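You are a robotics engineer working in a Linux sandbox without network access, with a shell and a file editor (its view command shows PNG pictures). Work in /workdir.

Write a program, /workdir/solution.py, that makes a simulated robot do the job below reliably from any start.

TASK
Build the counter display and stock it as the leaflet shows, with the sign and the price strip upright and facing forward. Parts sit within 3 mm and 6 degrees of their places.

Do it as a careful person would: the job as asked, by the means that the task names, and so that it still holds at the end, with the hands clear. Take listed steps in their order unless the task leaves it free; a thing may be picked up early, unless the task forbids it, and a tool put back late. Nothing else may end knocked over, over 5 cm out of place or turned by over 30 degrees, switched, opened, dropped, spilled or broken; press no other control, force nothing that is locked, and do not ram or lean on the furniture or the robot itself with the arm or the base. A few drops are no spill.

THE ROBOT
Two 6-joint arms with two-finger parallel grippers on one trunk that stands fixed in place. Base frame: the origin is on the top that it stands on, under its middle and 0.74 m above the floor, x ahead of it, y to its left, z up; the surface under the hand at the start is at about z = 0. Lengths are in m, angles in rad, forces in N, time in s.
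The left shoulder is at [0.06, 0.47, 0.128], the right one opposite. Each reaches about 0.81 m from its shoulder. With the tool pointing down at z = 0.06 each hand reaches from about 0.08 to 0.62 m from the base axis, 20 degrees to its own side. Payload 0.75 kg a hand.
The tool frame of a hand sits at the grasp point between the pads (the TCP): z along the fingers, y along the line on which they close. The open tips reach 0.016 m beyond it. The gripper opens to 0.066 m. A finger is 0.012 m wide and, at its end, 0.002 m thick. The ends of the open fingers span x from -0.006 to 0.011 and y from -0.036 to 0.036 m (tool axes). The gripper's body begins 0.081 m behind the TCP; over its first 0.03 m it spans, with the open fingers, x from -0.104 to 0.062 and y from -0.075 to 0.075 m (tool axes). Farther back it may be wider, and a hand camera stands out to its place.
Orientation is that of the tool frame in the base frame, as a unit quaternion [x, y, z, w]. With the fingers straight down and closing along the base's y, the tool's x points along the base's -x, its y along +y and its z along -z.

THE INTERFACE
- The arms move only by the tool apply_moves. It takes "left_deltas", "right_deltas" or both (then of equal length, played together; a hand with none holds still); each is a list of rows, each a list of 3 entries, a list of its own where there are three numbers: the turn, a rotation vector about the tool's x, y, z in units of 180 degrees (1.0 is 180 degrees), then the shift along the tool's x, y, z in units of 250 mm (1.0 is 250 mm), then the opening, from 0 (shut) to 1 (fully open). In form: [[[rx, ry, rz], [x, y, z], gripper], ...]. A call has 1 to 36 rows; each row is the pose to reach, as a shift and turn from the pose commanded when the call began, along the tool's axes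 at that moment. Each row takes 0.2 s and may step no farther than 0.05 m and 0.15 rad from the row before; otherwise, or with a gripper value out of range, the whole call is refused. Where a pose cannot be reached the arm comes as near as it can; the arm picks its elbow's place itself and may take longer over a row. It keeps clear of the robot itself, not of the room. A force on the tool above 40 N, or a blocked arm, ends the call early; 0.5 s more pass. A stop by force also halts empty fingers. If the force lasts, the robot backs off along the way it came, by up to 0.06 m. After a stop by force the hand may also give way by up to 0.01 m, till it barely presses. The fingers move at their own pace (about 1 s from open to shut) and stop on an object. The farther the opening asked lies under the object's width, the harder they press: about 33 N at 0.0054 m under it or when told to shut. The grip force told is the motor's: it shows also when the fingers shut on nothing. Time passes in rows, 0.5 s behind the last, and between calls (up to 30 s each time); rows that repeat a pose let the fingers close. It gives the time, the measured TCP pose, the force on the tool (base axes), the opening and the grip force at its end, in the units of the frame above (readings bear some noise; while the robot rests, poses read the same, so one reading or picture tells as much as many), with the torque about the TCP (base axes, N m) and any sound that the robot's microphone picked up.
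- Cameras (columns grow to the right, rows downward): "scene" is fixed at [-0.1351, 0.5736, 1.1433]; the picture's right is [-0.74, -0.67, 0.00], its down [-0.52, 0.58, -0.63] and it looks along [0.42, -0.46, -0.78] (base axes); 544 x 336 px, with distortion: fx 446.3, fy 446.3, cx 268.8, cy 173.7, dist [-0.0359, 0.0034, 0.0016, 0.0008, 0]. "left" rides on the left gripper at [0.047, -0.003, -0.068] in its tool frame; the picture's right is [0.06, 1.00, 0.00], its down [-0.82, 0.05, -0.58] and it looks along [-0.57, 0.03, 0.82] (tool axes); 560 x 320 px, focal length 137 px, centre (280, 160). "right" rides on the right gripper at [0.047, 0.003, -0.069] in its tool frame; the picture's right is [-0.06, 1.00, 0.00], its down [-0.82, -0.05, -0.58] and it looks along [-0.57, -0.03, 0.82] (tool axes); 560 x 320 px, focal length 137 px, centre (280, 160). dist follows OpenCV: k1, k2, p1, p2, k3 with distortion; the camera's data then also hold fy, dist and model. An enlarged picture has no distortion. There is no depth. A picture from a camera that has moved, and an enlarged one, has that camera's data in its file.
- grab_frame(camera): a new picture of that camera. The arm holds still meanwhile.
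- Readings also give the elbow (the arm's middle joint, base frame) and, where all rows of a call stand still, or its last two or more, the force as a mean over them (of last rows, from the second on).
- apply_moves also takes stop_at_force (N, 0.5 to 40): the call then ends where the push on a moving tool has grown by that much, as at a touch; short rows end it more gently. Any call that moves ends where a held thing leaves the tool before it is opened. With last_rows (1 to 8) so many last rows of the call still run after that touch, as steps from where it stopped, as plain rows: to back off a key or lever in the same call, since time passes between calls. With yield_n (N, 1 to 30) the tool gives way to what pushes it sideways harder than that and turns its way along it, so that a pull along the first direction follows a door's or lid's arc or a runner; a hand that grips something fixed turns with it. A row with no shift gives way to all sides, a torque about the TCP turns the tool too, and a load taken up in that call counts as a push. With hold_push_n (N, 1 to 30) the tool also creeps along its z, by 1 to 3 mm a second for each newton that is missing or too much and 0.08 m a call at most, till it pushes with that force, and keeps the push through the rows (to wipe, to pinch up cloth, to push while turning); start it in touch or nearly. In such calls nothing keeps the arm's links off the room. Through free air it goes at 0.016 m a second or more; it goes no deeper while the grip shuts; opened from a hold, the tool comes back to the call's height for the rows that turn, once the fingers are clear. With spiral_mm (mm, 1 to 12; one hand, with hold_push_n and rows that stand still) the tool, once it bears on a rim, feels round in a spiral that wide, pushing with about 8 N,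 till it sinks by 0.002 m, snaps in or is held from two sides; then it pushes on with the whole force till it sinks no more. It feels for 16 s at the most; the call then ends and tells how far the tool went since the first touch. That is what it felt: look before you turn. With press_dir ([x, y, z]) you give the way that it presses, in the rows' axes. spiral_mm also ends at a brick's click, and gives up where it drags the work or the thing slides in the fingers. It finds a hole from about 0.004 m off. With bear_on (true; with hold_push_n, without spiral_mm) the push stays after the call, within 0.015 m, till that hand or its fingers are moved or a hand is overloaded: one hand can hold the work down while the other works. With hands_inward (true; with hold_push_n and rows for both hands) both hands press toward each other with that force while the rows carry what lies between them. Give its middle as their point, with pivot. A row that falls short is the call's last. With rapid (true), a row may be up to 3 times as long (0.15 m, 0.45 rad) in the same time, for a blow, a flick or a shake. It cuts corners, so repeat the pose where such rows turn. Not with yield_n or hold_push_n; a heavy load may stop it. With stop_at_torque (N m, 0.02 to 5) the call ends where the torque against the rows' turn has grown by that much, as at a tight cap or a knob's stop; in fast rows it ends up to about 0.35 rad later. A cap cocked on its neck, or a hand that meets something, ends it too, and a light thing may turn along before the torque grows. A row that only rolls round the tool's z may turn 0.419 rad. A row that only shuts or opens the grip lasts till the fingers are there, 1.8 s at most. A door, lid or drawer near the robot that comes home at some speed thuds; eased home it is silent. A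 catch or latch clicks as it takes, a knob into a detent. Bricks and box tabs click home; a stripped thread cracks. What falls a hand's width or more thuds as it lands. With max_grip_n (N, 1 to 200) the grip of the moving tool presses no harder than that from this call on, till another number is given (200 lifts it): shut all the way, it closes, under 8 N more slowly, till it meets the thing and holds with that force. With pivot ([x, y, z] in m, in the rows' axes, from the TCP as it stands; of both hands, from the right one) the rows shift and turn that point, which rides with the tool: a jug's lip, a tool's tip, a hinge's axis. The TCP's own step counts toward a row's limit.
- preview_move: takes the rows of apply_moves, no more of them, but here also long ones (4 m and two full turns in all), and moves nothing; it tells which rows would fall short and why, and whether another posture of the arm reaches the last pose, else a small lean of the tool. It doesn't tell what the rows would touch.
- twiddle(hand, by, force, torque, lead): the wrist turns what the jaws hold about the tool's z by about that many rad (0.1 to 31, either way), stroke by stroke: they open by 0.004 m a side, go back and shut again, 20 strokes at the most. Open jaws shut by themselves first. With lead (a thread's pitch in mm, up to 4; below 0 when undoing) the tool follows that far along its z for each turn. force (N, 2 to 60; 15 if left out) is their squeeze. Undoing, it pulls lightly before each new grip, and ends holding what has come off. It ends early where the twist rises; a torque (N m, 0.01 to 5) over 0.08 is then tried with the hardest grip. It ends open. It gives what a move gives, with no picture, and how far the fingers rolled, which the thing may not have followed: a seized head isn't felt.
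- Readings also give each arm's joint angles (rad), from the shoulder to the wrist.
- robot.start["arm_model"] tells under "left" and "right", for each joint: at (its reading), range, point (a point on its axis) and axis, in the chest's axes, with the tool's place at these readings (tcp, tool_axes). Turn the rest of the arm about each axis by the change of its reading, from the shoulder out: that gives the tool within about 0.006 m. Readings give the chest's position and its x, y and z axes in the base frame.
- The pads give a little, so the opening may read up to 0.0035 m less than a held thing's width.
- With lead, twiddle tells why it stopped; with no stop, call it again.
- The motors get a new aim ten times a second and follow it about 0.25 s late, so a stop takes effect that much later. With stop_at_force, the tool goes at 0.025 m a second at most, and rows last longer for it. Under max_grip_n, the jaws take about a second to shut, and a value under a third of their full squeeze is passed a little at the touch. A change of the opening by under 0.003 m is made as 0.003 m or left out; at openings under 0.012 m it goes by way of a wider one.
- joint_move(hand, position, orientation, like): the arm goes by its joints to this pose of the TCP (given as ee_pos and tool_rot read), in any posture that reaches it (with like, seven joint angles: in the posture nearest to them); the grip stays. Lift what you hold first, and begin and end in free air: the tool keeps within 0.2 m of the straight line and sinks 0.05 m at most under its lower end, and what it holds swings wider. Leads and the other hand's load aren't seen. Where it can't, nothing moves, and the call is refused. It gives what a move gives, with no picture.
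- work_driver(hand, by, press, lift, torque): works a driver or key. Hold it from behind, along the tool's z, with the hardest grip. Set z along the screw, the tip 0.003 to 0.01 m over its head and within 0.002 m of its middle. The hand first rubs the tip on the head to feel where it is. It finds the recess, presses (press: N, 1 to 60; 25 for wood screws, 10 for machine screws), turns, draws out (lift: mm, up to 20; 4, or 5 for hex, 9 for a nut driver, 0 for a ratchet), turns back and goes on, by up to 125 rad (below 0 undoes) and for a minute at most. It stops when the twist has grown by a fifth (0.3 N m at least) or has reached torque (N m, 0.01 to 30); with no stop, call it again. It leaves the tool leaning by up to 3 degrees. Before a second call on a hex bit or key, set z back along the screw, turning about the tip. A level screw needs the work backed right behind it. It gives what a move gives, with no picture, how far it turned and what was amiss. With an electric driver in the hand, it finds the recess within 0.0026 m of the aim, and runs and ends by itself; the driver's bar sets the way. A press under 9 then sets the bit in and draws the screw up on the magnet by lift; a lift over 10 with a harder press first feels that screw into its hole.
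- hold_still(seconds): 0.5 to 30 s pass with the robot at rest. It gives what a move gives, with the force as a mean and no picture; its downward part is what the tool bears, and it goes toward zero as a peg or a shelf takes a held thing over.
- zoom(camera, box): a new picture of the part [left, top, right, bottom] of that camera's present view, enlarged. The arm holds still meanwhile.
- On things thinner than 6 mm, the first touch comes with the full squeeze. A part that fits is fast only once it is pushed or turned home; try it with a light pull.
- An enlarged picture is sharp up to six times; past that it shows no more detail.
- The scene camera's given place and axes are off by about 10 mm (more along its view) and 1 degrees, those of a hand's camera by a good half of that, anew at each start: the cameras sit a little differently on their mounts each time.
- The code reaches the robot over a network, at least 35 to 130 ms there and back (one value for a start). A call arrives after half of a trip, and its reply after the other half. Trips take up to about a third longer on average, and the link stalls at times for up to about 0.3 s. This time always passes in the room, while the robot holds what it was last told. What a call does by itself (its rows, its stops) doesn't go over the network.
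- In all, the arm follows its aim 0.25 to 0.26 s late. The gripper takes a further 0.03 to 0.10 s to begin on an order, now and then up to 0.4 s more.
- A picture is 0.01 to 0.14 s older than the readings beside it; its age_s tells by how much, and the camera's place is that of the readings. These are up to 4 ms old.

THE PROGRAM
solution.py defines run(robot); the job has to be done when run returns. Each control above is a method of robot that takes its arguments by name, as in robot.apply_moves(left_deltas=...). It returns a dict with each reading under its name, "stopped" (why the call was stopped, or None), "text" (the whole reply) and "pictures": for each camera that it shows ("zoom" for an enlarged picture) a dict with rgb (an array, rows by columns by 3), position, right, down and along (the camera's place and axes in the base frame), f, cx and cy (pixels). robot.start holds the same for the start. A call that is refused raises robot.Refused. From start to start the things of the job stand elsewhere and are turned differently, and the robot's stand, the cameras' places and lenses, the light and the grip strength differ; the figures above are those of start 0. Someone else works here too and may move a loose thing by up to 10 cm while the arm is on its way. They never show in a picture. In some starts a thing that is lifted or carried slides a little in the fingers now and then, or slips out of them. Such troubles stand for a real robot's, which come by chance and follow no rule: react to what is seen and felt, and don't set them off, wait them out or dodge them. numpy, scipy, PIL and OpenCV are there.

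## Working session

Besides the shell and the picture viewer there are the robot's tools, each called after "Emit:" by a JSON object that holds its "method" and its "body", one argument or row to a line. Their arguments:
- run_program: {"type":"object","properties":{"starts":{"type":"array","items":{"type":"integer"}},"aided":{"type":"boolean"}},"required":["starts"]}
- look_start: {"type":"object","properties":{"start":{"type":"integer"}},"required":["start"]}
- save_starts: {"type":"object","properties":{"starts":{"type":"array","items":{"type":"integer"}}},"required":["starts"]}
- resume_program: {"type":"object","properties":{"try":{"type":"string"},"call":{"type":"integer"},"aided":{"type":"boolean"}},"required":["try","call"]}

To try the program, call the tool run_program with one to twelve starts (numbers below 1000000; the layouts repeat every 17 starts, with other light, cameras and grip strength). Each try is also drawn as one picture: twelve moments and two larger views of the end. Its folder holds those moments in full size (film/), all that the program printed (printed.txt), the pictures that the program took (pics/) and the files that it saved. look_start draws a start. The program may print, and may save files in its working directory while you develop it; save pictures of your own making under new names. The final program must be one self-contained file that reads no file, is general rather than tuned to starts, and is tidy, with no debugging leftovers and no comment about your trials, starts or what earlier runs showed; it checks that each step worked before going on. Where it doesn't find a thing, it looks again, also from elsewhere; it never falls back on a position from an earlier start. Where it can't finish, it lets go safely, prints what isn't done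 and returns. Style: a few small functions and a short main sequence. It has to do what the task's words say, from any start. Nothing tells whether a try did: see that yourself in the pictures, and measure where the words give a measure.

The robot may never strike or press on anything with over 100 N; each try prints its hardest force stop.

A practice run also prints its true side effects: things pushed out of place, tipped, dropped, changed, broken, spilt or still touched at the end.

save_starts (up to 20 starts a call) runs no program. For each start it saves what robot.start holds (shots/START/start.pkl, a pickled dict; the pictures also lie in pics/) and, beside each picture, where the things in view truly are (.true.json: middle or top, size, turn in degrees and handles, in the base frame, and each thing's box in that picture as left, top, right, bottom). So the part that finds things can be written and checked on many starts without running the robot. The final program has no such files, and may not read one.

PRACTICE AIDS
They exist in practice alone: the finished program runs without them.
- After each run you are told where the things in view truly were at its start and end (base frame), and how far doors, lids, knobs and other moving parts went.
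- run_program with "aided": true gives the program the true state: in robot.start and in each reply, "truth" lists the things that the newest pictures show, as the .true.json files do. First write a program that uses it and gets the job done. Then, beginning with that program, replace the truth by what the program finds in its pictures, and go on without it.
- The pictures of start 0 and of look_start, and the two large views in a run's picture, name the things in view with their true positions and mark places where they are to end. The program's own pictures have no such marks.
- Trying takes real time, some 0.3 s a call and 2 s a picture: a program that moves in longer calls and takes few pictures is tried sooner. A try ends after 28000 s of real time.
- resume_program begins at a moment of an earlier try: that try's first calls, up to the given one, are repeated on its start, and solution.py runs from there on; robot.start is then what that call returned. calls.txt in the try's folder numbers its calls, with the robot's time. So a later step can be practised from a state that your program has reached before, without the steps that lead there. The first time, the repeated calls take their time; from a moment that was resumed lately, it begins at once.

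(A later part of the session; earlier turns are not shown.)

```bash
cd /workdir && cat src/4_arm.py src/5_things.py
```

```text
# ---------------------------------------------------------------- the arms

UPPER_ARM, FOREARM, HAND, OPEN = np.array([0.05955, 0, 0.3]), 0.3, 0.1997, 0.066
CAMERA_PLACE = np.array([47, 2.8, -68.5]) * MM
LIMITS = np.array([[-1.12, -1.7, 0.48, -2.95, 0.35, -2.95], [1.328, 1.12, 2.95, 2.95, 2.08, 2.95]])
STOPS = np.r_[1.335, np.full(5, np.pi)]
# how far the joints' zeros, the arm's base and the camera's mount may be off
ERRORS = np.r_[np.full(6, 0.03), spread((40, 40, 6), (0.6, 0.6, 4)), spread((7, 7, 12), 0.6)]


def finger_balls():
    """Balls that fill one finger: x, y from its inner face, z, radius (mm)."""
    balls = []
    for z in (14.5, 11, 7, 2, -4, -11, -20, -31, -44, -60, -76):
        back = min(16 - z, 71)
        inner, outer, wide = 0.25 + 0.095 * back, 1.85 + 0.41 * back, 5 + 0.32 * back
        radius = max(1.2, (outer - inner) / 2)
        across = 2.7 - 0.04 * back + np.linspace(radius - wide, wide - radius, 4)
        balls += [(x, outer - radius, z, radius) for x in across]
    return np.array(balls) * MM


FINGER = finger_balls()
GRIPPER = MM * np.array([(x, y, -106, 31) for x in (-18, 10) for y in (-54, -18, 18, 54)] + [
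    (52, 0, -86, 24), (30, 0, -112, 28), (-96, 0, -123, 42), (-58, 0, -123, 36), (0, 0, -150, 48), (0, 0, -190, 48)])


def hand_balls(T, width):
    fingers = [(FINGER + [0, width / 2, 0, 0]) * [1, sign, 1, 1] for sign in (1, -1)]
    balls = np.vstack([*fingers, GRIPPER])
    return np.c_[apply(T, balls[:, :3]), balls[:, 3]]


def from_shoulder(q, sign=1):
    """The tool's pose in this posture, with the shoulder as the origin."""
    swing = rz(sign * q[0])
    forearm = swing @ ry(q[1] + q[2])
    R = forearm @ rz(sign * q[3]) @ ry(q[4]) @ rz(sign * q[5])
    return pose(swing @ ry(q[1]) @ UPPER_ARM + FOREARM * forearm[:, 2] + HAND * R[:, 2], R)


def cramped(q):
    """By how much the hand comes too near to its own arm's foot or upper arm."""
    if q[2] < 2.2:
        return -1
    hand = hand_balls(from_shoulder(np.r_[0, q[1:]]), OPEN)
    to_foot = norm(np.maximum(0, np.c_[norm(hand[:, :2], axis=1) - 0.086, hand[:, 2] + 0.057]), axis=1)
    to_arm = cdist(hand[:, :3], np.outer(np.linspace(0, 0.13, 5), ry(q[1])[:, 2])).min(1)
    return (hand[:, 3] + np.maximum(0.038 - to_foot, 0.064 - to_arm)).max()


def allowed(q, slack=0):
    in_range = (q > LIMITS[0] - slack) & (q < np.minimum(LIMITS[1] + slack, STOPS))
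    return in_range.all() and cramped(q) < 0.2 * slack


def camera_pose(picture):
    U, _, V = np.linalg.svd(np.stack([picture['right'], picture['down'], picture['along']], 1))
    return pose(picture['position'], U @ V)


class Arm:
    """One arm: its geometry with the errors found by calibration, and moves that allow for the joints' friction."""

    def __init__(self, robot, name):
        self.robot, self.name, self.sign = robot, name, 1 if name == 'right' else -1
        model, picture = robot.start['arm_model'][name], robot.start['pictures'][name]
        self.shoulder = np.array(model['point'][1]) + [0, 0, robot.start['chest position'][2]]
        tool, camera = self.forward(np.delete(model['at'], 2)), camera_pose(picture)
        self.mount = pose(CAMERA_PLACE * [1, self.sign, 1], tool[:3, :3].T @ camera[:3, :3])
        self.camera_shift = tool @ self.mount @ inv(camera)
        self.white, self.focal = table_colour(picture['rgb'][:160]), picture['f']
        self.lag = np.array([[-2, 2, -2, -3, -2, -2], [2, 38, 13, 4, 4, 4]]) * 1e-3
        self.sightings, self.opening, self.in_step, self.base = [], OPEN, False, Body(None)
        self.set_errors(np.zeros(18))
        self.read(robot.start)
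        self.aim = self.q.copy()

    def set_errors(self, errors):
        self.errors, self.offsets = errors, errors[:6]
        self.base.local, self.eye = twist(errors[6:12]), self.mount @ twist(errors[12:])

    def forward(self, q):
        return pose(self.shoulder) @ from_shoulder(q, self.sign)

    def tool(self, q):
        return self.base.T @ self.forward(q + self.offsets)

    @property
    def T(self):
        return self.tool(self.q)

    def joints(self, T):
        """The joint readings at which the tool truly has this pose; the elbow straightens if it is too far."""
        T = inv(self.base.T) @ T
        wrist, upper = T[:3, 3] - HAND * T[:3, 2] - self.shoulder, norm(UPPER_ARM)
        swing, crook = np.arctan2(wrist[1], wrist[0]), np.arctan2(UPPER_ARM[0], UPPER_ARM[2])
        bend = np.arccos(np.clip((wrist @ wrist - upper ** 2 - FOREARM ** 2) / (2 * upper * FOREARM), -1, 1))
        lift = np.arctan2(norm(wrist[:2]), wrist[2]) - np.arctan2(np.sin(bend), upper / FOREARM + np.cos(bend))
        M = (rz(swing) @ ry(lift + bend)).T @ T[:3, :3]
        return np.array([self.sign * swing, lift - crook, bend + crook, self.sign * np.arctan2(M[1, 2], M[0, 2]),
                         np.arccos(np.clip(M[2, 2], -1, 1)), self.sign * np.arctan2(M[2, 1], -M[2, 0])]) - self.offsets

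    def balls(self, q, width):
        """Balls that fill the hand and the links in this posture."""
        T, upper = self.tool(q), rz(self.sign * q[0]) @ ry(q[1]) @ UPPER_ARM
        shoulder, elbow = apply(self.base.T, [self.shoulder, self.shoulder + upper])
        links = np.vstack([np.linspace(T[:3, 3] - HAND * T[:3, 2], elbow, 7), np.linspace(elbow, shoulder, 6)[1:4]])
        return np.vstack([hand_balls(T, width), np.c_[links, np.full(len(links), 0.048)]])

    def refined(self, q, T, turn_error):
        """The rounded joint readings, made finer by a tool pose that was read with them."""
        def gap(q):
            return untwist(inv(T) @ self.forward(q)) / spread(0.1, turn_error)
        J = np.stack([(gap(q + 1e-6 * e) - gap(q)) / 1e-6 for e in np.eye(6)], 1)
        return q - np.linalg.solve(J.T @ J + np.eye(6) / 5e-4 ** 2, J.T @ gap(q))

    def read(self, reply):
        T = pose(reply[self.name + '_ee_pos'], Rotation.from_quat(reply[self.name + '_tool_rot']).as_matrix())
        self.q = self.refined(np.delete(reply[self.name + '_joint angles'], 2), T, 0.06)
        self.width = reply[self.name + '_grip_width']

    def read_camera(self, picture):
        self.q = self.refined(self.q, self.camera_shift @ camera_pose(picture) @ inv(self.mount), 0.012)

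    def trail(self, q):
        """By how much the joints trail their aim, going up and going down; the shoulder's grows with the reach."""
        reach = norm((self.forward(q) @ [0, 0, -HAND / 2, 1])[:2] - self.shoulder[:2])
        return self.lag + np.outer([0.02, 0.075], np.eye(6)[1]) * (reach - 0.5)

    def get_in_step(self):
        """Makes the robot's commanded pose the one that is reckoned with here (in free air only)."""
        T = self.forward(self.aim)
        place, turn = T[:3, 3].tolist(), Rotation.from_matrix(T[:3, :3]).as_quat().tolist()
        with contextlib.suppress(self.robot.Refused):
            self.read(self.robot.joint_move(hand=self.name, position=place, orientation=turn,
                                            like=np.insert(self.aim, 2, 0).tolist()))
            self.in_step = True

    def rows(self, a, b):
        x = untwist(inv(self.forward(a)) @ self.forward(b))
        return int(max(norm(x[:3]) / 0.044, norm(x[3:]) / 0.13)) + 1

    def send(self, aims, **options):
        """Aims at these postures in turn, with more between them where a step would be too long."""
        aims = np.minimum(aims, STOPS)
        aims = [q for a, b in zip([self.aim, *aims], aims) for q in np.linspace(a, b, self.rows(a, b) + 1)[1:]]
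        for first in range(0, len(aims), 36):
            part, back = aims[first:first + 36], inv(self.forward(self.aim))
            steps = [untwist(back @ self.forward(q)) for q in part]
            rows = [[(x[3:] / np.pi).tolist(), (x[:3] / 0.25).tolist(), self.opening / OPEN] for x in steps]
            try:
                reply = self.robot.apply_moves(**{self.name + '_deltas': rows}, **options)
            except self.robot.Refused as refusal:
                raise Trouble(f'a move of the {self.name} arm was refused: {refusal}')
            self.read(reply)
            DEV['force'] = reply.get(self.name + '_gripper_force')  #dev
            self.aim = part[-1]
            if reply['stopped'] or 'out of reach' in reply['text']:
                self.aim, self.in_step = self.q - self.trail(self.q).mean(0), False
                print('!', [v for k, v in reply.items() if 'reach' in k], self.q, part[-1])  #dev
                why = reply['stopped'] or 'out of reach'
                raise (Slip if 'left the tool' in why else Trouble)(f'the {self.name} arm was stopped: {why}')

    def follow(self, path, free=True):
        """Goes through these joint readings, aiming past each by what the joints trail; learns that in free air.
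        Where a joint turns back, its slack is first taken up gently."""
        aims, at, aim, way, run = [], self.q, self.aim, np.zeros(6), np.zeros(6)
        for q in path:
            moves, sign = np.abs(q - at) > 6e-4, np.sign(q - at)
            run = np.where(moves, run * (sign == way) + np.abs(q - at), run)
            trail = np.where(sign > 0, *self.trail(q))
            taut = np.where(moves, at - trail, aim)
            aims += list(np.linspace(aim, taut, int(np.abs(taut - aim).max() / 0.015) + 1)[1:])
            aim = np.where(moves, q - trail, aim)
            at, way = np.where(moves, q, at), np.where(moves, sign, way)
            aims.append(aim)
        self.send(aims + aims[-1:])
        DEV.setdefault('moves', []).append(dict(arm=self.name, q=self.q, aim=self.aim, way=way, run=run, want=path[-1], path=np.array(path), free=free, held=self.opening == 0))  #dev
        for j in np.flatnonzero(run > 0.008) if free else ():
            back = int(way[j] < 0)
            self.lag[back, j] += (0.5 if j in (1, 2) else 0.2) * (self.q[j] - self.aim[j] - self.trail(self.q)[back, j])

    def line(self, A, B, step=0.02):
        x = untwist(inv(A) @ B)
        count = int(max(norm(x[:3]) / step, norm(x[3:]) / 0.08)) + 1
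        return [self.joints(A @ twist(x * (k + 1) / count)) for k in range(count)]

    def swing(self, a, b, step=0.028):
        """The straight way between two postures, in even steps of the tool."""
        share = np.linspace(0, 1, 13)
        tools = [self.forward(a + (b - a) * s) for s in share]
        moves = [untwist(inv(A) @ B) for A, B in zip(tools, tools[1:])]
        length = np.cumsum([0] + [max(norm(x[:3]) / step, norm(x[3:]) / 0.09, 1e-6) for x in moves])
        return [a + (b - a) * s for s in np.interp(np.linspace(0, length[-1], int(length[-1]) + 2)[1:], length, share)]

    def go(self, T, step=0.02, free=True):
        self.follow(self.line(self.T, T, step), free)

    def settle(self, T):
        """Makes up for what the tool has stayed behind; tells whether it is near enough then."""
        for tolerance in (1.5, 2, 2, 2.5, 3, 3.5, 4, 4.5):
            if norm((self.T - T)[:3, 3]) > tolerance * MM:
                self.go(T)
        return norm((self.T - T)[:3, 3]) < 5 * MM

    def jaws(self, opening, force=200):
        self.opening = float(np.clip(opening, 0, OPEN))
        self.send([self.aim], max_grip_n=force)

    def rise(self, height):
        """Goes straight up, as far as the joints allow."""
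        way = self.line(self.T, raised(self.T, height), 0.01)
        path = list(itertools.takewhile(lambda q: allowed(q, 0.022), way))
        if path:
            self.follow(path)

    def calibrate(self, camera, covariance):
        """Adds a sighting of the camera's pose, and fits the joints' offsets, the arm's base and the camera's mount
        to all of them but one that is far off."""
        def misses(errors):
            self.set_errors(errors)
            seen = [weight @ untwist(inv(self.tool(q) @ self.eye) @ T) for q, T, weight in self.sightings]
            return np.concatenate([errors / ERRORS, *seen])

        weight = np.linalg.cholesky(inv(covariance + np.diag(spread(0.4, 0.12) ** 2))).T
        self.sightings.append((self.q, camera, weight))
        solution = least_squares(misses, self.errors, x_scale=ERRORS, loss='soft_l1', f_scale=2)
        off = norm(misses(solution.x)[18:].reshape(-1, 6), axis=1)
        print('  off', off.round(1))  #dev
        if len(off) > 5 and off.max() > 12:
            del self.sightings[off.argmax()]


# ---------------------------------------------------------------- the parts and how to hold them

PINCH = np.array([2.7, 0, 10]) * MM
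Grasp = namedtuple('Grasp', 'T width cost lean', defaults=[np.eye(4)])


def pinches(width, points, azimuths, tilts, cost=0):
    """Grasps, in a thing's axes, that pinch it at one of the points (mm); the first point is the best."""
    grasps = []
    for point, azimuth, tilt in itertools.product(np.array(points) * MM, azimuths, tilts):
        T = pose(point, lean(azimuth, tilt)) @ pose(-PINCH)
        awkward = 1.2 * (1 + T[2, 2]) + 0.3 * (tilt > 0) + 8 * norm(point - np.array(points[0]) * MM)
        grasps.append(Grasp(T, width * MM, cost + awkward))
    return grasps


def yaws(degrees):
    return [pose(turn=rz(a * DEG)) for a in degrees]


def resting(shape, degrees, turn=np.eye(3), level=0):
    """Poses in which the shape, so turned, rests at that level (mm) with its middle over the origin."""
    T = pose(turn=turn) @ pose(-shape.centre)
    return [yaw @ raised(T, level * MM - apply(T, shape.points)[:, 2].min()) for yaw in yaws(degrees)]


class Thing(Body):
    """A part of the display. Its seat is in the plinth's axes. It comes to it from `ahead` in front and sinks in by
    `depth`, the last `drop` by itself (all in mm). It may rest in each of the groups of poses; `alike` are the
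    turns that leave it the same. A thing that `slides` is not centred by its seat."""

    def __init__(self, name, shape, seat, depth, grasps, rests, alike=(0,), supports=(), drop=0, ahead=0,
                 slides=False):
        super().__init__(None, shape)
        self.name, self.seat, self.supports = name, pose(np.array(seat) * MM), supports
        self.depth, self.drop, self.ahead = depth * MM, drop * MM, ahead * MM
        self.slides, self.stands = slides, len(alike) > 1
        self.grasps = sorted(grasps, key=lambda grasp: grasp.cost)
        self.rests, self.alike, self.round = rests, yaws(alike), len(alike) > 2
        self.found, self.done, self.troubles = False, False, 0
        self.home = self.stop = self.grasp = None

    def lose(self):
        """Notes that it has left the fingers; it is to be sought first where it was picked up."""
        self.put(self.home)
        self.found = False

    @contextlib.contextmanager
    def blamed(self):
        """Counts a failure of the enclosed steps as one of this thing's troubles."""
        try:
            yield
        except Exception:
            self.troubles += 1
            raise


TILTS, ALL_ROUND, SQUARE = range(-60, 61, 10), range(0, 360, 10), np.arange(-9, 10, 3)


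def side_part(name, y):
    """A stepped side; it has some play in its slot, so the hand may lean a little as it takes it."""
    grasps = pinches(6, [(8, 0, 60), (-3, 0, 50), (16, 0, 48)], (0, 180), range(-55, 56, 5))
    play = [pose(turn=rx(a * DEG)) for a in (-3.5, 3.5)]
    grasps += [grasp._replace(lean=T, cost=grasp.cost + 0.25) for grasp in grasps for T in play]
    lying = [resting(SIDE, range(0, 360, 6), rx(a * DEG)) for a in (90, -90)]
    return Thing(f'{name} side', SIDE, (15, y, 6), 14, grasps, [resting(SIDE, 90 + SQUARE, level=4), *lying])


def board_part(colour, well, x, z, sides):
    """A step board, held across its width or else by the wall between its middle wells."""
    shape, grasps = board_shape(colour, well), pinches(48, [(0, 0, 10.5)], (90,), range(-40, 41, 5))
    grasps += pinches(52 - 2 * well, [(0, 0, 13)], (0,), range(-40, 41, 5), cost=2)
    rests = [resting(shape, range(0, 180, 3))]
    return Thing(f'{colour} board', shape, (x, 0, z), 13, grasps, rests, (0, 180), sides, ahead=8)


def plate_part(name, shape, seat, depth, points, **more):
    rests = [resting(shape, SQUARE, level=4), resting(shape, range(0, 180, 3), ry(90 * DEG))]
    return Thing(name, shape, seat, depth, pinches(4, points, (90, 270), TILTS), rests, **more)


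def stock_part(name, shape, seat, width, height, board, ahead):
    rests = [resting(shape, (0,)), resting(shape, ALL_ROUND, ry(90 * DEG))]
    grasps = pinches(width, [(0, 0, height)], (0,), TILTS)
    return Thing(name, shape, seat, 9, grasps, rests, ALL_ROUND, [board], ahead=ahead)


def parts_of_display():
    """The parts in the order of the leaflet's steps."""
    sides = [side_part('right', -105), side_part('left', 105)]
    white, green = board_part('white', 19, -25, 42, sides), board_part('green', 16, 25, 82, sides)
    strip = plate_part('price strip', STRIP, (-64, 0, 6), 14, [(0, 0, 34), (0, 30, 34)], drop=7, ahead=3)
    sign = plate_part('sign', SIGN, (61, 0, 110), 40, [(0, y, 76) for y in (0, 25, 50, 75)], supports=sides,
                      drop=2, slides=True)
    sprays = [stock_part('spray', SPRAY, (25, y, 87), 30, 28, green, 0) for y in WELLS]
    jars = [stock_part(f'{colour} jar', jar_shape(colour), (-25, y, 47), 36, 25, white, 3)
            for colour, y in zip(('red', 'orange', 'teal', 'purple'), WELLS)]
    return [*sides, white, green, strip, sign, *sprays, *jars]
```

```bash
cd /workdir && cat src/6_cell.py; cat src/dev.py
```

```text
# ---------------------------------------------------------------- moving about and looking

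class Obstacles:
    """What an arm has to keep clear of: the table, bodies, and the balls of the other arm."""

    def __init__(self, bodies, balls=np.array([[0, 0, -1, 0]])):
        solids = [[planes @ inv(body.T) for planes, _, hollow in body.shape.parts if not hollow] for body in bodies]
        parts = sum(solids, [])
        self.planes, self.balls = np.vstack(parts), balls
        self.parts, self.bodies = (np.cumsum([0] + [len(group) for group in groups[:-1]]) for groups in (parts, solids))

    def distances(self, points):
        """From each point to each body."""
        to_parts = np.maximum.reduceat(points @ self.planes[:, :3].T + self.planes[:, 3], self.parts, 1)
        return np.minimum.reduceat(to_parts, self.bodies, 1)

    def gaps(self, balls):
        """The room between the balls and each obstacle."""
        centres = balls[:, :3]
        robot = (cdist(centres, self.balls[:, :3]) - self.balls[:, 3]).min(1) - 0.01
        return (np.c_[self.distances(centres), robot, centres[:, 2]] - balls[:, 3:]).min(0)

    def gap(self, balls):
        return self.gaps(balls).min()


def strain(q):
    """How awkward a posture is: a nearly straight elbow, or joints near their ends."""
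    room = np.minimum(q - LIMITS[0], LIMITS[1] - q) / [0.06, 0.1, 0.1, 0.3, 0.25, 0.3]
    return 4 * max(0, 1.0 - q[2]) ** 2 + np.maximum(0, 1 - room) ** 2 @ [1.5, 0.5, 0.5, 0.5, 0.5, 0.5]


class Passage:
    """An arm's way, with what it holds, from where it is to a pose."""

    def __init__(self, arm, held, T, obstacles):
        self.arm, self.obstacles, self.start, self.goal = arm, obstacles, arm.q, arm.joints(T)
        self.load = np.vstack([np.zeros((0, 3))] + [apply(thing.local, thing.shape.points[::5]) for thing in held])
        self.ends = np.array([arm.T[:3, 3], T[:3, 3]])
        rooms = self.gaps(self.start), self.gaps(self.goal)
        self.rooms = np.array([np.minimum(room, max(room.min(), 7 * MM)) for room in rooms]) - 1.5 * MM

    def gaps(self, q):
        carried = np.c_[apply(self.arm.tool(q), self.load), np.zeros(len(self.load))]
        return self.obstacles.gaps(np.vstack([self.arm.balls(q, self.arm.width), carried]))

    def clear(self, a, b, growth):
        """Whether the swing between two postures leaves room enough; the need grows from the passage's ends on."""
        for q in RANDOM.permutation(self.arm.swing(a, b, 0.008)[:-1]):
            away = norm(self.arm.tool(q)[:3, 3] - self.ends, axis=1, keepdims=True)
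            needed = np.minimum((self.rooms + growth * away).min(0), 0.02)
            if not allowed(q, 0.022 * (away.min() < 0.05)) or (self.gaps(q) < needed).any():
                return False
        return True

    def detours(self, room):
        """Random postures with that much room, ever farther off the straight way."""
        for reach in np.linspace(0.02, 0.32, 1000):
            share = np.clip(RANDOM.uniform(-0.3, 1.3), 0, 1)
            T = raised(self.arm.tool(self.start + (self.goal - self.start) * share), RANDOM.uniform(0, 4 * reach))
            q = self.arm.joints(T @ twist(RANDOM.normal(0, np.repeat([reach / 2, reach * 2], 3))))
            if allowed(q) and self.gaps(q).min() > room:
                yield q

    def route(self, growth, room):
        """Postures with clear swings between them, if any are found: two trees grow toward each other."""
        def link(tree, q):
            nearest = sorted(tree, key=lambda way: len(way) + norm(way[-1] - q))[:4]
            return next((way + [q] for way in nearest if self.clear(way[-1], q, growth)), None)

        if self.clear(self.start, self.goal, growth):
            return [self.start, self.goal]
        trees = [[self.start]], [[self.goal]]
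        for q in self.detours(room):
            links = [link(tree, q) for tree in trees]
            if all(links):
                return links[0] + links[1][-2::-1]
            for tree, way in zip(trees, links):
                tree += [way] * bool(way)


class Cell:
    """The robot and what is known of the table."""

    def __init__(self, robot):
        self.robot, self.arms = robot, [Arm(robot, 'left'), Arm(robot, 'right')]
        self.plinth, self.things = Body(None, PLINTH), parts_of_display()
        self.sign = next(thing for thing in self.things if thing.shape is SIGN)
        self.fixtures, self.unseen = {}, True

    def other(self, arm):
        return self.arms[arm is self.arms[0]]

    def held_by(self, arm):
        return [thing for thing in self.things if thing.parent is arm]

    def bodies(self):
        return [body for body in (self.plinth, *self.things) if body.local is not None]

    def obstacles(self, arm, alone=False, without=None):
        """The other arm counts with room to go up and down, unless it will be out of the way."""
        bodies = [body for body in self.bodies() if body.parent is not arm and body is not without]
        bodies += list(self.fixtures.values()) + [Body(self.plinth.T, UNSEEN)] * self.unseen
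        balls = self.other(arm).balls(self.other(arm).q, self.other(arm).width)
        swept = np.vstack([balls + [0, 0, z, 0] for z in (-0.025, 0.035)])
        return Obstacles(bodies) if alone else Obstacles(bodies, swept)

    def travel(self, arm, T):
        """Takes the tool and what it holds to a pose, by the joints and round what is in the way."""
        if not arm.in_step:
            arm.get_in_step()
        passage = Passage(arm, self.held_by(arm), T, self.obstacles(arm))
        way = passage.route(0.12, 0.025) or passage.route(0.03, 0.012)
        if not way:
            raise Trouble(f'there is no clear way for the {arm.name} arm')
        arm.follow([q for a, b in zip(way, way[1:]) for q in [a, *arm.swing(a, b)]])
        arm.get_in_step()

    def park(self, arm):
        T = pose((0.27, -0.5 * arm.sign, 0.34 if self.held_by(arm) else 0.24), lean(0, 10))
        if norm(arm.T[:3, 3] - T[:3, 3]) > 0.02:
            self.travel(arm, T)

    def robot_balls(self, arm, q):
        """The robot's parts that can hide something from this arm's camera."""
        other = self.other(arm)
        return np.vstack([hand_balls(arm.tool(q), arm.width)[:2 * len(FINGER)], other.balls(other.q, other.width)])

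    def look(self, arm, points=None, camera=None):
        """A picture from the arm's camera, enlarged round the points if there are any."""
        if points is None:
            picture = self.robot.grab_frame(camera=arm.name)['pictures'][arm.name]
        else:
            seen = apply(inv(arm.T @ arm.eye), points)
            uv = np.clip(FRAME / 2 + arm.focal * seen[:, :2] / np.maximum(seen[:, 2:], 0.01), 0, FRAME)
            half = FRAME / 2 * np.clip(((np.ptp(uv, axis=0) + 14) / FRAME).max(), 1 / 5, 1)
            middle = np.clip((uv.min(0) + uv.max(0)) / 2, half, FRAME - half)
            corners = np.r_[middle - half, middle + half].tolist()
            reply = self.robot.zoom(camera=arm.name, box=corners)
            DEV['truth'] = DEV.get('truth', [])[-3:] + [reply.get('truth', [])]  #dev
            picture = reply['pictures']['zoom']
        q0 = arm.q  #dev
        arm.read_camera(picture)
        DEV.setdefault('moves', []).append(dict(arm='look' + arm.name, jump=untwist(inv(arm.tool(q0)) @ arm.T), q=arm.q))  #dev
        return View(picture, camera or Body(arm.T @ arm.eye), arm.white, self.robot_balls(arm, arm.q))

    def viewpoints(self, arm, targets, distances, tilts, count):
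        """Random free poses of the tool whose camera sees a target just beside the fingertips, with their views."""
        obstacles = self.obstacles(arm)
        blank = {'rgb': np.zeros((*FRAME[::-1], 3), np.uint8), 'f': arm.focal, 'cx': FRAME[0] / 2, 'cy': FRAME[1] / 2}
        for target in RANDOM.choice(targets, count):
            R = lean(RANDOM.uniform(0, 360), RANDOM.uniform(*tilts), RANDOM.uniform(-180, 180))
            T = pose(target - R @ (arm.eye[:3, 3] + np.array([-0.15, 0, 0.99]) * RANDOM.uniform(*distances)), R)
            q = arm.joints(T)
            if allowed(q) and strain(q) < 0.6 and obstacles.gap(arm.balls(q, OPEN)) > 0.022:
                yield T, View(blank, Body(T @ arm.eye), arm.white, self.robot_balls(arm, q))

    def visit(self, arm, choices):
        """Goes to the best of the (score, pose) choices to which there is a way."""
        for _, T in sorted(choices, key=lambda choice: -choice[0])[:4]:
            with contextlib.suppress(Trouble):
                return self.travel(arm, T)
            print('visit failed')  #dev
        raise Trouble(f'the {arm.name} arm finds no place to look from')


# ---------------------------------------------------------------- getting to know the table

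LOOSE, CAMERA = spread(1, 0.8), spread(1.5, 0.4)
PLINTH_RESTS = resting(PLINTH, range(-39, 40, 3))


def on_table(body):
    """The spread of a body that can slide and turn on the table; a round one is not turned about its own axis."""
    up = body.T[2, :3] ** 2
    return spread(10 - 9.7 * up, 0.1 + 4.9 * up * [1, 1, not getattr(body, 'round', False)])


def share_out(things, shape, way):
    """Lets the like things of that shape take each other's places, so that they stand in their order along a way."""
    twins = [thing for thing in things if thing.shape is shape and thing.T[2, 3] < 0.03]
    for thing, T in zip(twins, sorted([twin.T for twin in twins], key=lambda T: T[:2, 3] @ way)):
        thing.put(T)


class Surveyor(Cell):
    """Finds out where the cameras, the fingers and the parts are."""

    def find_plinth(self):
        """A first idea of where the plinth is, which also tells roughly where the leaflets stand."""
        for arm in self.arms * 4:
            T, score = search(PLINTH, PLINTH_RESTS, [self.look(arm)])[0]
            print('plinth', round(score, 2))  #dev
            if score > 0.3:
                break
            arm.go(raised(arm.T, 0.03) @ pose(turn=rz(0.25 * arm.sign)))
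        else:
            raise Trouble('the plinth is not to be seen')
        self.plinth.put(T)
        self.fixtures = {'leaflet': Body(T @ pose((0.13, -0.36, 0)), LEAFLET), 'next': Body(T, NEIGHBOURS),
                         'leaflet end': Body(T @ pose((0.13, -0.27, 0)), LEAFLET),
                         'far leaflet': Body(T @ pose((0.15, 0.63, 0)), LEAFLET),
                         'pole': Body(np.eye(4), POLE, self.arms[0].base),
                         **{arm.name: Body(pose(arm.shoulder * [1, 1, 0]), ARM_BASE, arm.base) for arm in self.arms}}

    def sight_plinth(self, arm):
        """From where the plinth shows, learns where the arm's camera is; gives how far off it was reckoned."""
        view = self.look(arm, self.plinth.points(9) if len(arm.sightings) > 3 else None)
        reckoned = view.camera.T
        for T in [self.plinth.T] + [T for T, _ in search(PLINTH, PLINTH_RESTS, [view])[:3]]:
            view.camera.put(self.plinth.T @ inv(T) @ reckoned)
            share, covariance = fit([view], {view.camera: spread(15, 4)}, [self.plinth], [self.plinth],
                                    (20, 14, 8, 4, 2, 2))
            print('cal', arm.name, round(share[self.plinth], 2), dev_gap(reckoned, view.camera.T))  #dev
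            if share[self.plinth] > 0.72:
                arm.calibrate(view.camera.T, covariance)
                return norm((view.camera.T @ inv(reckoned) @ self.plinth.T - self.plinth.T)[:3, 3])
        return np.inf

    def calibrate(self, arm):
        """Looks at the plinth from many sides, till it shows where it is expected."""
        self.sight_plinth(arm)
        self.park(self.other(arm))
        for _ in range(20):
            choices = []
            for T, view in self.viewpoints(arm, [self.plinth.T[:3, 3] + [0, 0, 0.02]], (0.2, 0.32), (0, 50), 500):
                q, shown = arm.joints(T), view.shows(self.plinth.points(25), [self.plinth]).mean()
                novelty = min([norm((q - seen) * [3, 2, 2, 1, 1, 0.5]) for seen, _, _ in arm.sightings] + [1.5])
                choices.append((shown ** 3 * novelty - 0.03 * norm(q - arm.q), T))
            self.visit(arm, choices)
            if self.sight_plinth(arm) < 4 * MM and len(arm.sightings) >= 9:
                return
        raise Trouble(f'the {arm.name} camera does not make out the plinth')

    def get_ready(self):
        """Finds the plinth and calibrates both arms on it."""
        for arm in self.arms:
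            arm.sightings = []
        self.find_plinth()
        for arm in self.arms:
            self.calibrate(arm)

    def scan(self):
        """Pictures from places that together show all of the table and the leaflet."""
        def gain(view):
            near = np.minimum(1, 0.35 / norm(points - view.camera.T[:3, 3], axis=1))
            return view.shows(points, self.bodies()) * near ** 3

        drawings = apply(self.fixtures['leaflet'].T, [point for point, _, _ in LEAFLET.probes[::4]])
        points = np.vstack([TABLE[22:180:11, 30:290:11].reshape(-1, 3) + [0, 0, 0.02], drawings])
        seen, views, self.unseen = np.zeros(len(points)), [], True
        for arm, count in zip(self.arms[::-1], (7, 4)):
            self.park(self.other(arm))
            for _ in range(0 if self.held_by(arm) else count):
                places = self.viewpoints(arm, points[points[:, 1] * arm.sign < 0.15], (0.28, 0.42), (0, 30), 500)
                self.visit(arm, [((gain(view) * 0.3 ** seen).sum(), T) for T, view in places])
                views.append(self.look(arm))
                seen += gain(views[-1])
        self.unseen = False
        return views

    def guesses(self, thing, last, views):
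        """Poses at which the thing may be, with scores: where it last was, then where its colours show, and its
        seat. Where another thing stands, or a twin last stood, is left out."""
        def free(T):
            return others.distances(apply(T, thing.shape.points[::9] * 0.9 + thing.shape.centre * 0.1)).min() > 0

        twins = [Body(T, twin.shape) for twin, T in last.items() if twin.shape is thing.shape and twin is not thing]
        others, seat = Obstacles(self.bodies() + twins), self.plinth.T @ thing.seat
        if thing in last:
            yield last[thing], 0.3
        for group in thing.rests:
            yield from [(T, score) for T, score in search(thing.shape, group, views) if score > 0.07 and free(T)][:4]
        if thing.troubles and not thing.found and all(support.done for support in thing.supports):
            yield seat, 0.15

    def match(self, body, T, views):
        """Fits the body from that pose on; gives the share of its edges that the views show."""
        body.put(T)
        return fit(views, {body: on_table(body)}, [body], self.bodies(), (9, 5, 3))[0][body]

    def seek(self, thing, last, views):
        """Puts the thing where its colours and edges show best; tells whether it was found."""
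        best, place = 0, None
        for T, score in self.guesses(thing, last, views):
            share = self.match(thing, T, views) if score * 0.7 > best else 0
            if share: print('   seek', thing.name, round(score, 2), round(share, 2), T[:3, 3].round(3))  #dev
            if share > 0.12 and share * score > best:
                best, place = share * score, thing.T
            if share > 0.6:
                break
        thing.put(place)
        return best > 0

    def locate(self, views):
        """Finds the plinth and the parts that are not yet in place; a part that does not show is marked so."""
        loose = [thing for thing in self.things if not thing.done and thing.parent not in self.arms]
        last = {body: body.T for body in self.bodies()}
        if not any(self.match(self.plinth, T, views) > 0.3
                   for T in (self.plinth.T, search(PLINTH, PLINTH_RESTS, views)[0][0])):
            self.plinth.put(last[self.plinth])
            raise Trouble('the plinth is not to be seen')
        for thing in loose:
            thing.put(None)
        for thing in loose:
            thing.found = self.seek(thing, last, views)
        for thing in loose:
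            if not thing.found:
                thing.put(last.get(thing))
        found = [thing for thing in loose if thing.found]
        fit(views, {view.camera: CAMERA for view in views} | {thing: on_table(thing) / 3 for thing in found},
            [self.plinth, *found], self.bodies(), (4, 2))
        share_out(found, SIDE, (0.3, 1))
        share_out(found, SPRAY, (0.3, -1))

    def locate_fixtures(self, views):
        """The rack is where the sign stands at first; the leaflet is known by its drawings."""
        if 'rack' not in self.fixtures and self.sign.found:
            self.fixtures['rack'] = Body(pose(self.sign.T[:3, 3], self.plinth.T[:3, :3]), RACK)
        T, score = search(LEAFLET, [pose(turn=self.fixtures['leaflet'].T[:3, :3])], views)[0]
        if score > 0.2:
            self.fixtures['leaflet'] = self.fixtures['leaflet end'] = Body(T, LEAFLET)

    def survey(self):
        views = self.scan()
        dev_survey(self, views)  #dev
        self.locate(views)
        self.locate_fixtures(views)
        dev_located(self, views)  #dev


import pickle, builtins, time, traceback
np.set_printoptions(precision=3, suppress=True, linewidth=200)
DEV = dict(shots=0, t0=time.time(), log=None)
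def print(*a, **k):
    if DEV['log']: builtins.print('%4d' % (time.time() - DEV['t0']), *a, **k, file=DEV['log'], flush=True)
    if not DEV['log']: builtins.print(*a, **k)
    elif str(a[0]).startswith(('Not', 'Trouble', 'CRASH')):
        DEV['said'] = DEV.get('said', 0) + 1
        if DEV['said'] <= 5: builtins.print(' '.join(map(str, a))[-160:])
        if str(a[0]) == 'CRASH' and DEV['said'] > 3: raise SystemExit
def dev_gap(A, B):
    x = untwist(inv(A) @ B)
    return '[%.1f %.1f %.1f | %.1f %.1f %.1f]' % (*(x[:3] / MM), *(x[3:] / DEG))
def dev_draw(cell, view, sought, reach=1):
    im = cv2.resize(np.ascontiguousarray(view.rgb[..., ::-1]), None, fx=2, fy=2, interpolation=cv2.INTER_CUBIC)
    for body in sought:
        index, uv, *_ = view.outline(body, cell.bodies())
        for u in uv: cv2.circle(im, (int(2 * u[0]), int(2 * u[1])), 2, (0, 0, 255), -1)
        _, _, pixels, normal = view.edges(body, cell.bodies(), reach * MM)
        for u in pixels: cv2.circle(im, (int(2 * u[0]), int(2 * u[1])), 1, (0, 255, 0) , -1)
    return im
def dev_views(views):
    return [dict(png=cv2.imencode('.png', v.rgb)[1], f=v.f, c=v.centre, T=v.camera.T, cam=id(v.camera), white=v.white, balls=v.balls) for v in views]
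def dev_show(cell, views, sought, tag='fit', **more):
    every = (cell.plinth, *cell.things)
    pickle.dump(dict(views=dev_views(views), poses=[b.T if b.local is not None else None for b in every], sought=[every.index(b) for b in sought],
                     done=[t.done for t in cell.things], fixtures={k: b.T for k, b in cell.fixtures.items()}, **more), open('%03d%s.pkl' % (DEV['shots'], tag), 'wb'))
    print('      #%03d%s' % (DEV['shots'], tag)); DEV['shots'] += 1
def dev_survey(cell, views):
    dev_show(cell, views, [], 'survey', truth=cell.robot.start.get('truth'), base=[a.base.T for a in cell.arms], errors=[a.errors for a in cell.arms])
def dev_located(cell, views):
    for t in cell.things:
        if not t.done: print('  at', t.name, (apply(inv(cell.plinth.T) @ t.T, t.shape.centre).round(3), 'up %.2f' % t.T[2, 2]) if t.found else 'NOT FOUND')
    print('  leaflet', (inv(cell.plinth.T) @ cell.fixtures['leaflet'].T)[:2, 3].round(3))
def dev_trouble(cell):
    r = cell.robot.grab_frame(camera='scene')
    for t in r.get('truth', ()): print('   truth', t['name'], t['centre'], t['yaw'], t['tilt'], t['foot_top_z'])
def dev_truth(cell, truth):
    names = {'right side': 'stepped side', 'left side': 'stepped side', 'white board': 'white step board', 'green board': 'green step board', 'price strip': 'yellow price strip', 'sign': 'blue header sign', 'spray': 'sealed spray'}
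    pool = sorted(truth, key=lambda t: t['centre'][0] if t['name'] == 'stepped side' else 0.3 * t['centre'][0] - t['centre'][1])
    P = [t for t in pool if t['name'] == 'display plinth'][0]
    W = cell.plinth.T @ inv(pose((*P['centre'][:2], 0), rz((P['yaw'] + 90) * DEG)))
    out = {}
    for thing in cell.things:
        name = names.get(thing.name, thing.name.replace(' jar', ' balm jar'))
        t = next((t for t in pool if t['name'] == name), None)
        if t is None: continue
        pool.remove(t)
        T = pose((*t['centre'][:2], round(t['foot_top_z'][0], 3) if t['foot_top_z'][0] < 0.002 else 0.004), rz((t['yaw'] + 90) * DEG))
        if 'side' in name: T = T @ pose((0.004, 0, 0))
        out[thing] = W @ T
    return out
def dev_sign(cell):
    seen = {}
    for truth in DEV.get('truth', []):
        for t in truth:
            if t['name'] == 'stepped side': seen['RL'[int(t['centre'][1] > cell.plinth.T[1, 3])]] = t
            elif t['name'] in ('blue header sign', 'display plinth'): seen[t['name'][0]] = t
    if 'b' in seen and seen['b']['centre'][2] > 0.12:
        print('true', {k: (*t['centre'][:2], t['yaw']) for k, t in sorted(seen.items())}, 'est', dev_gap(cell.plinth.T @ cell.sign.seat, cell.sign.T))
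dev_run = run
def run(robot):
    DEV['log'] = open('log.txt', 'w')
    try: dev_run(robot)
    except Exception: print('CRASH', traceback.format_exc()[-900:])
    finally: pickle.dump(DEV.get('moves'), open('dev.pkl', 'wb'))
```

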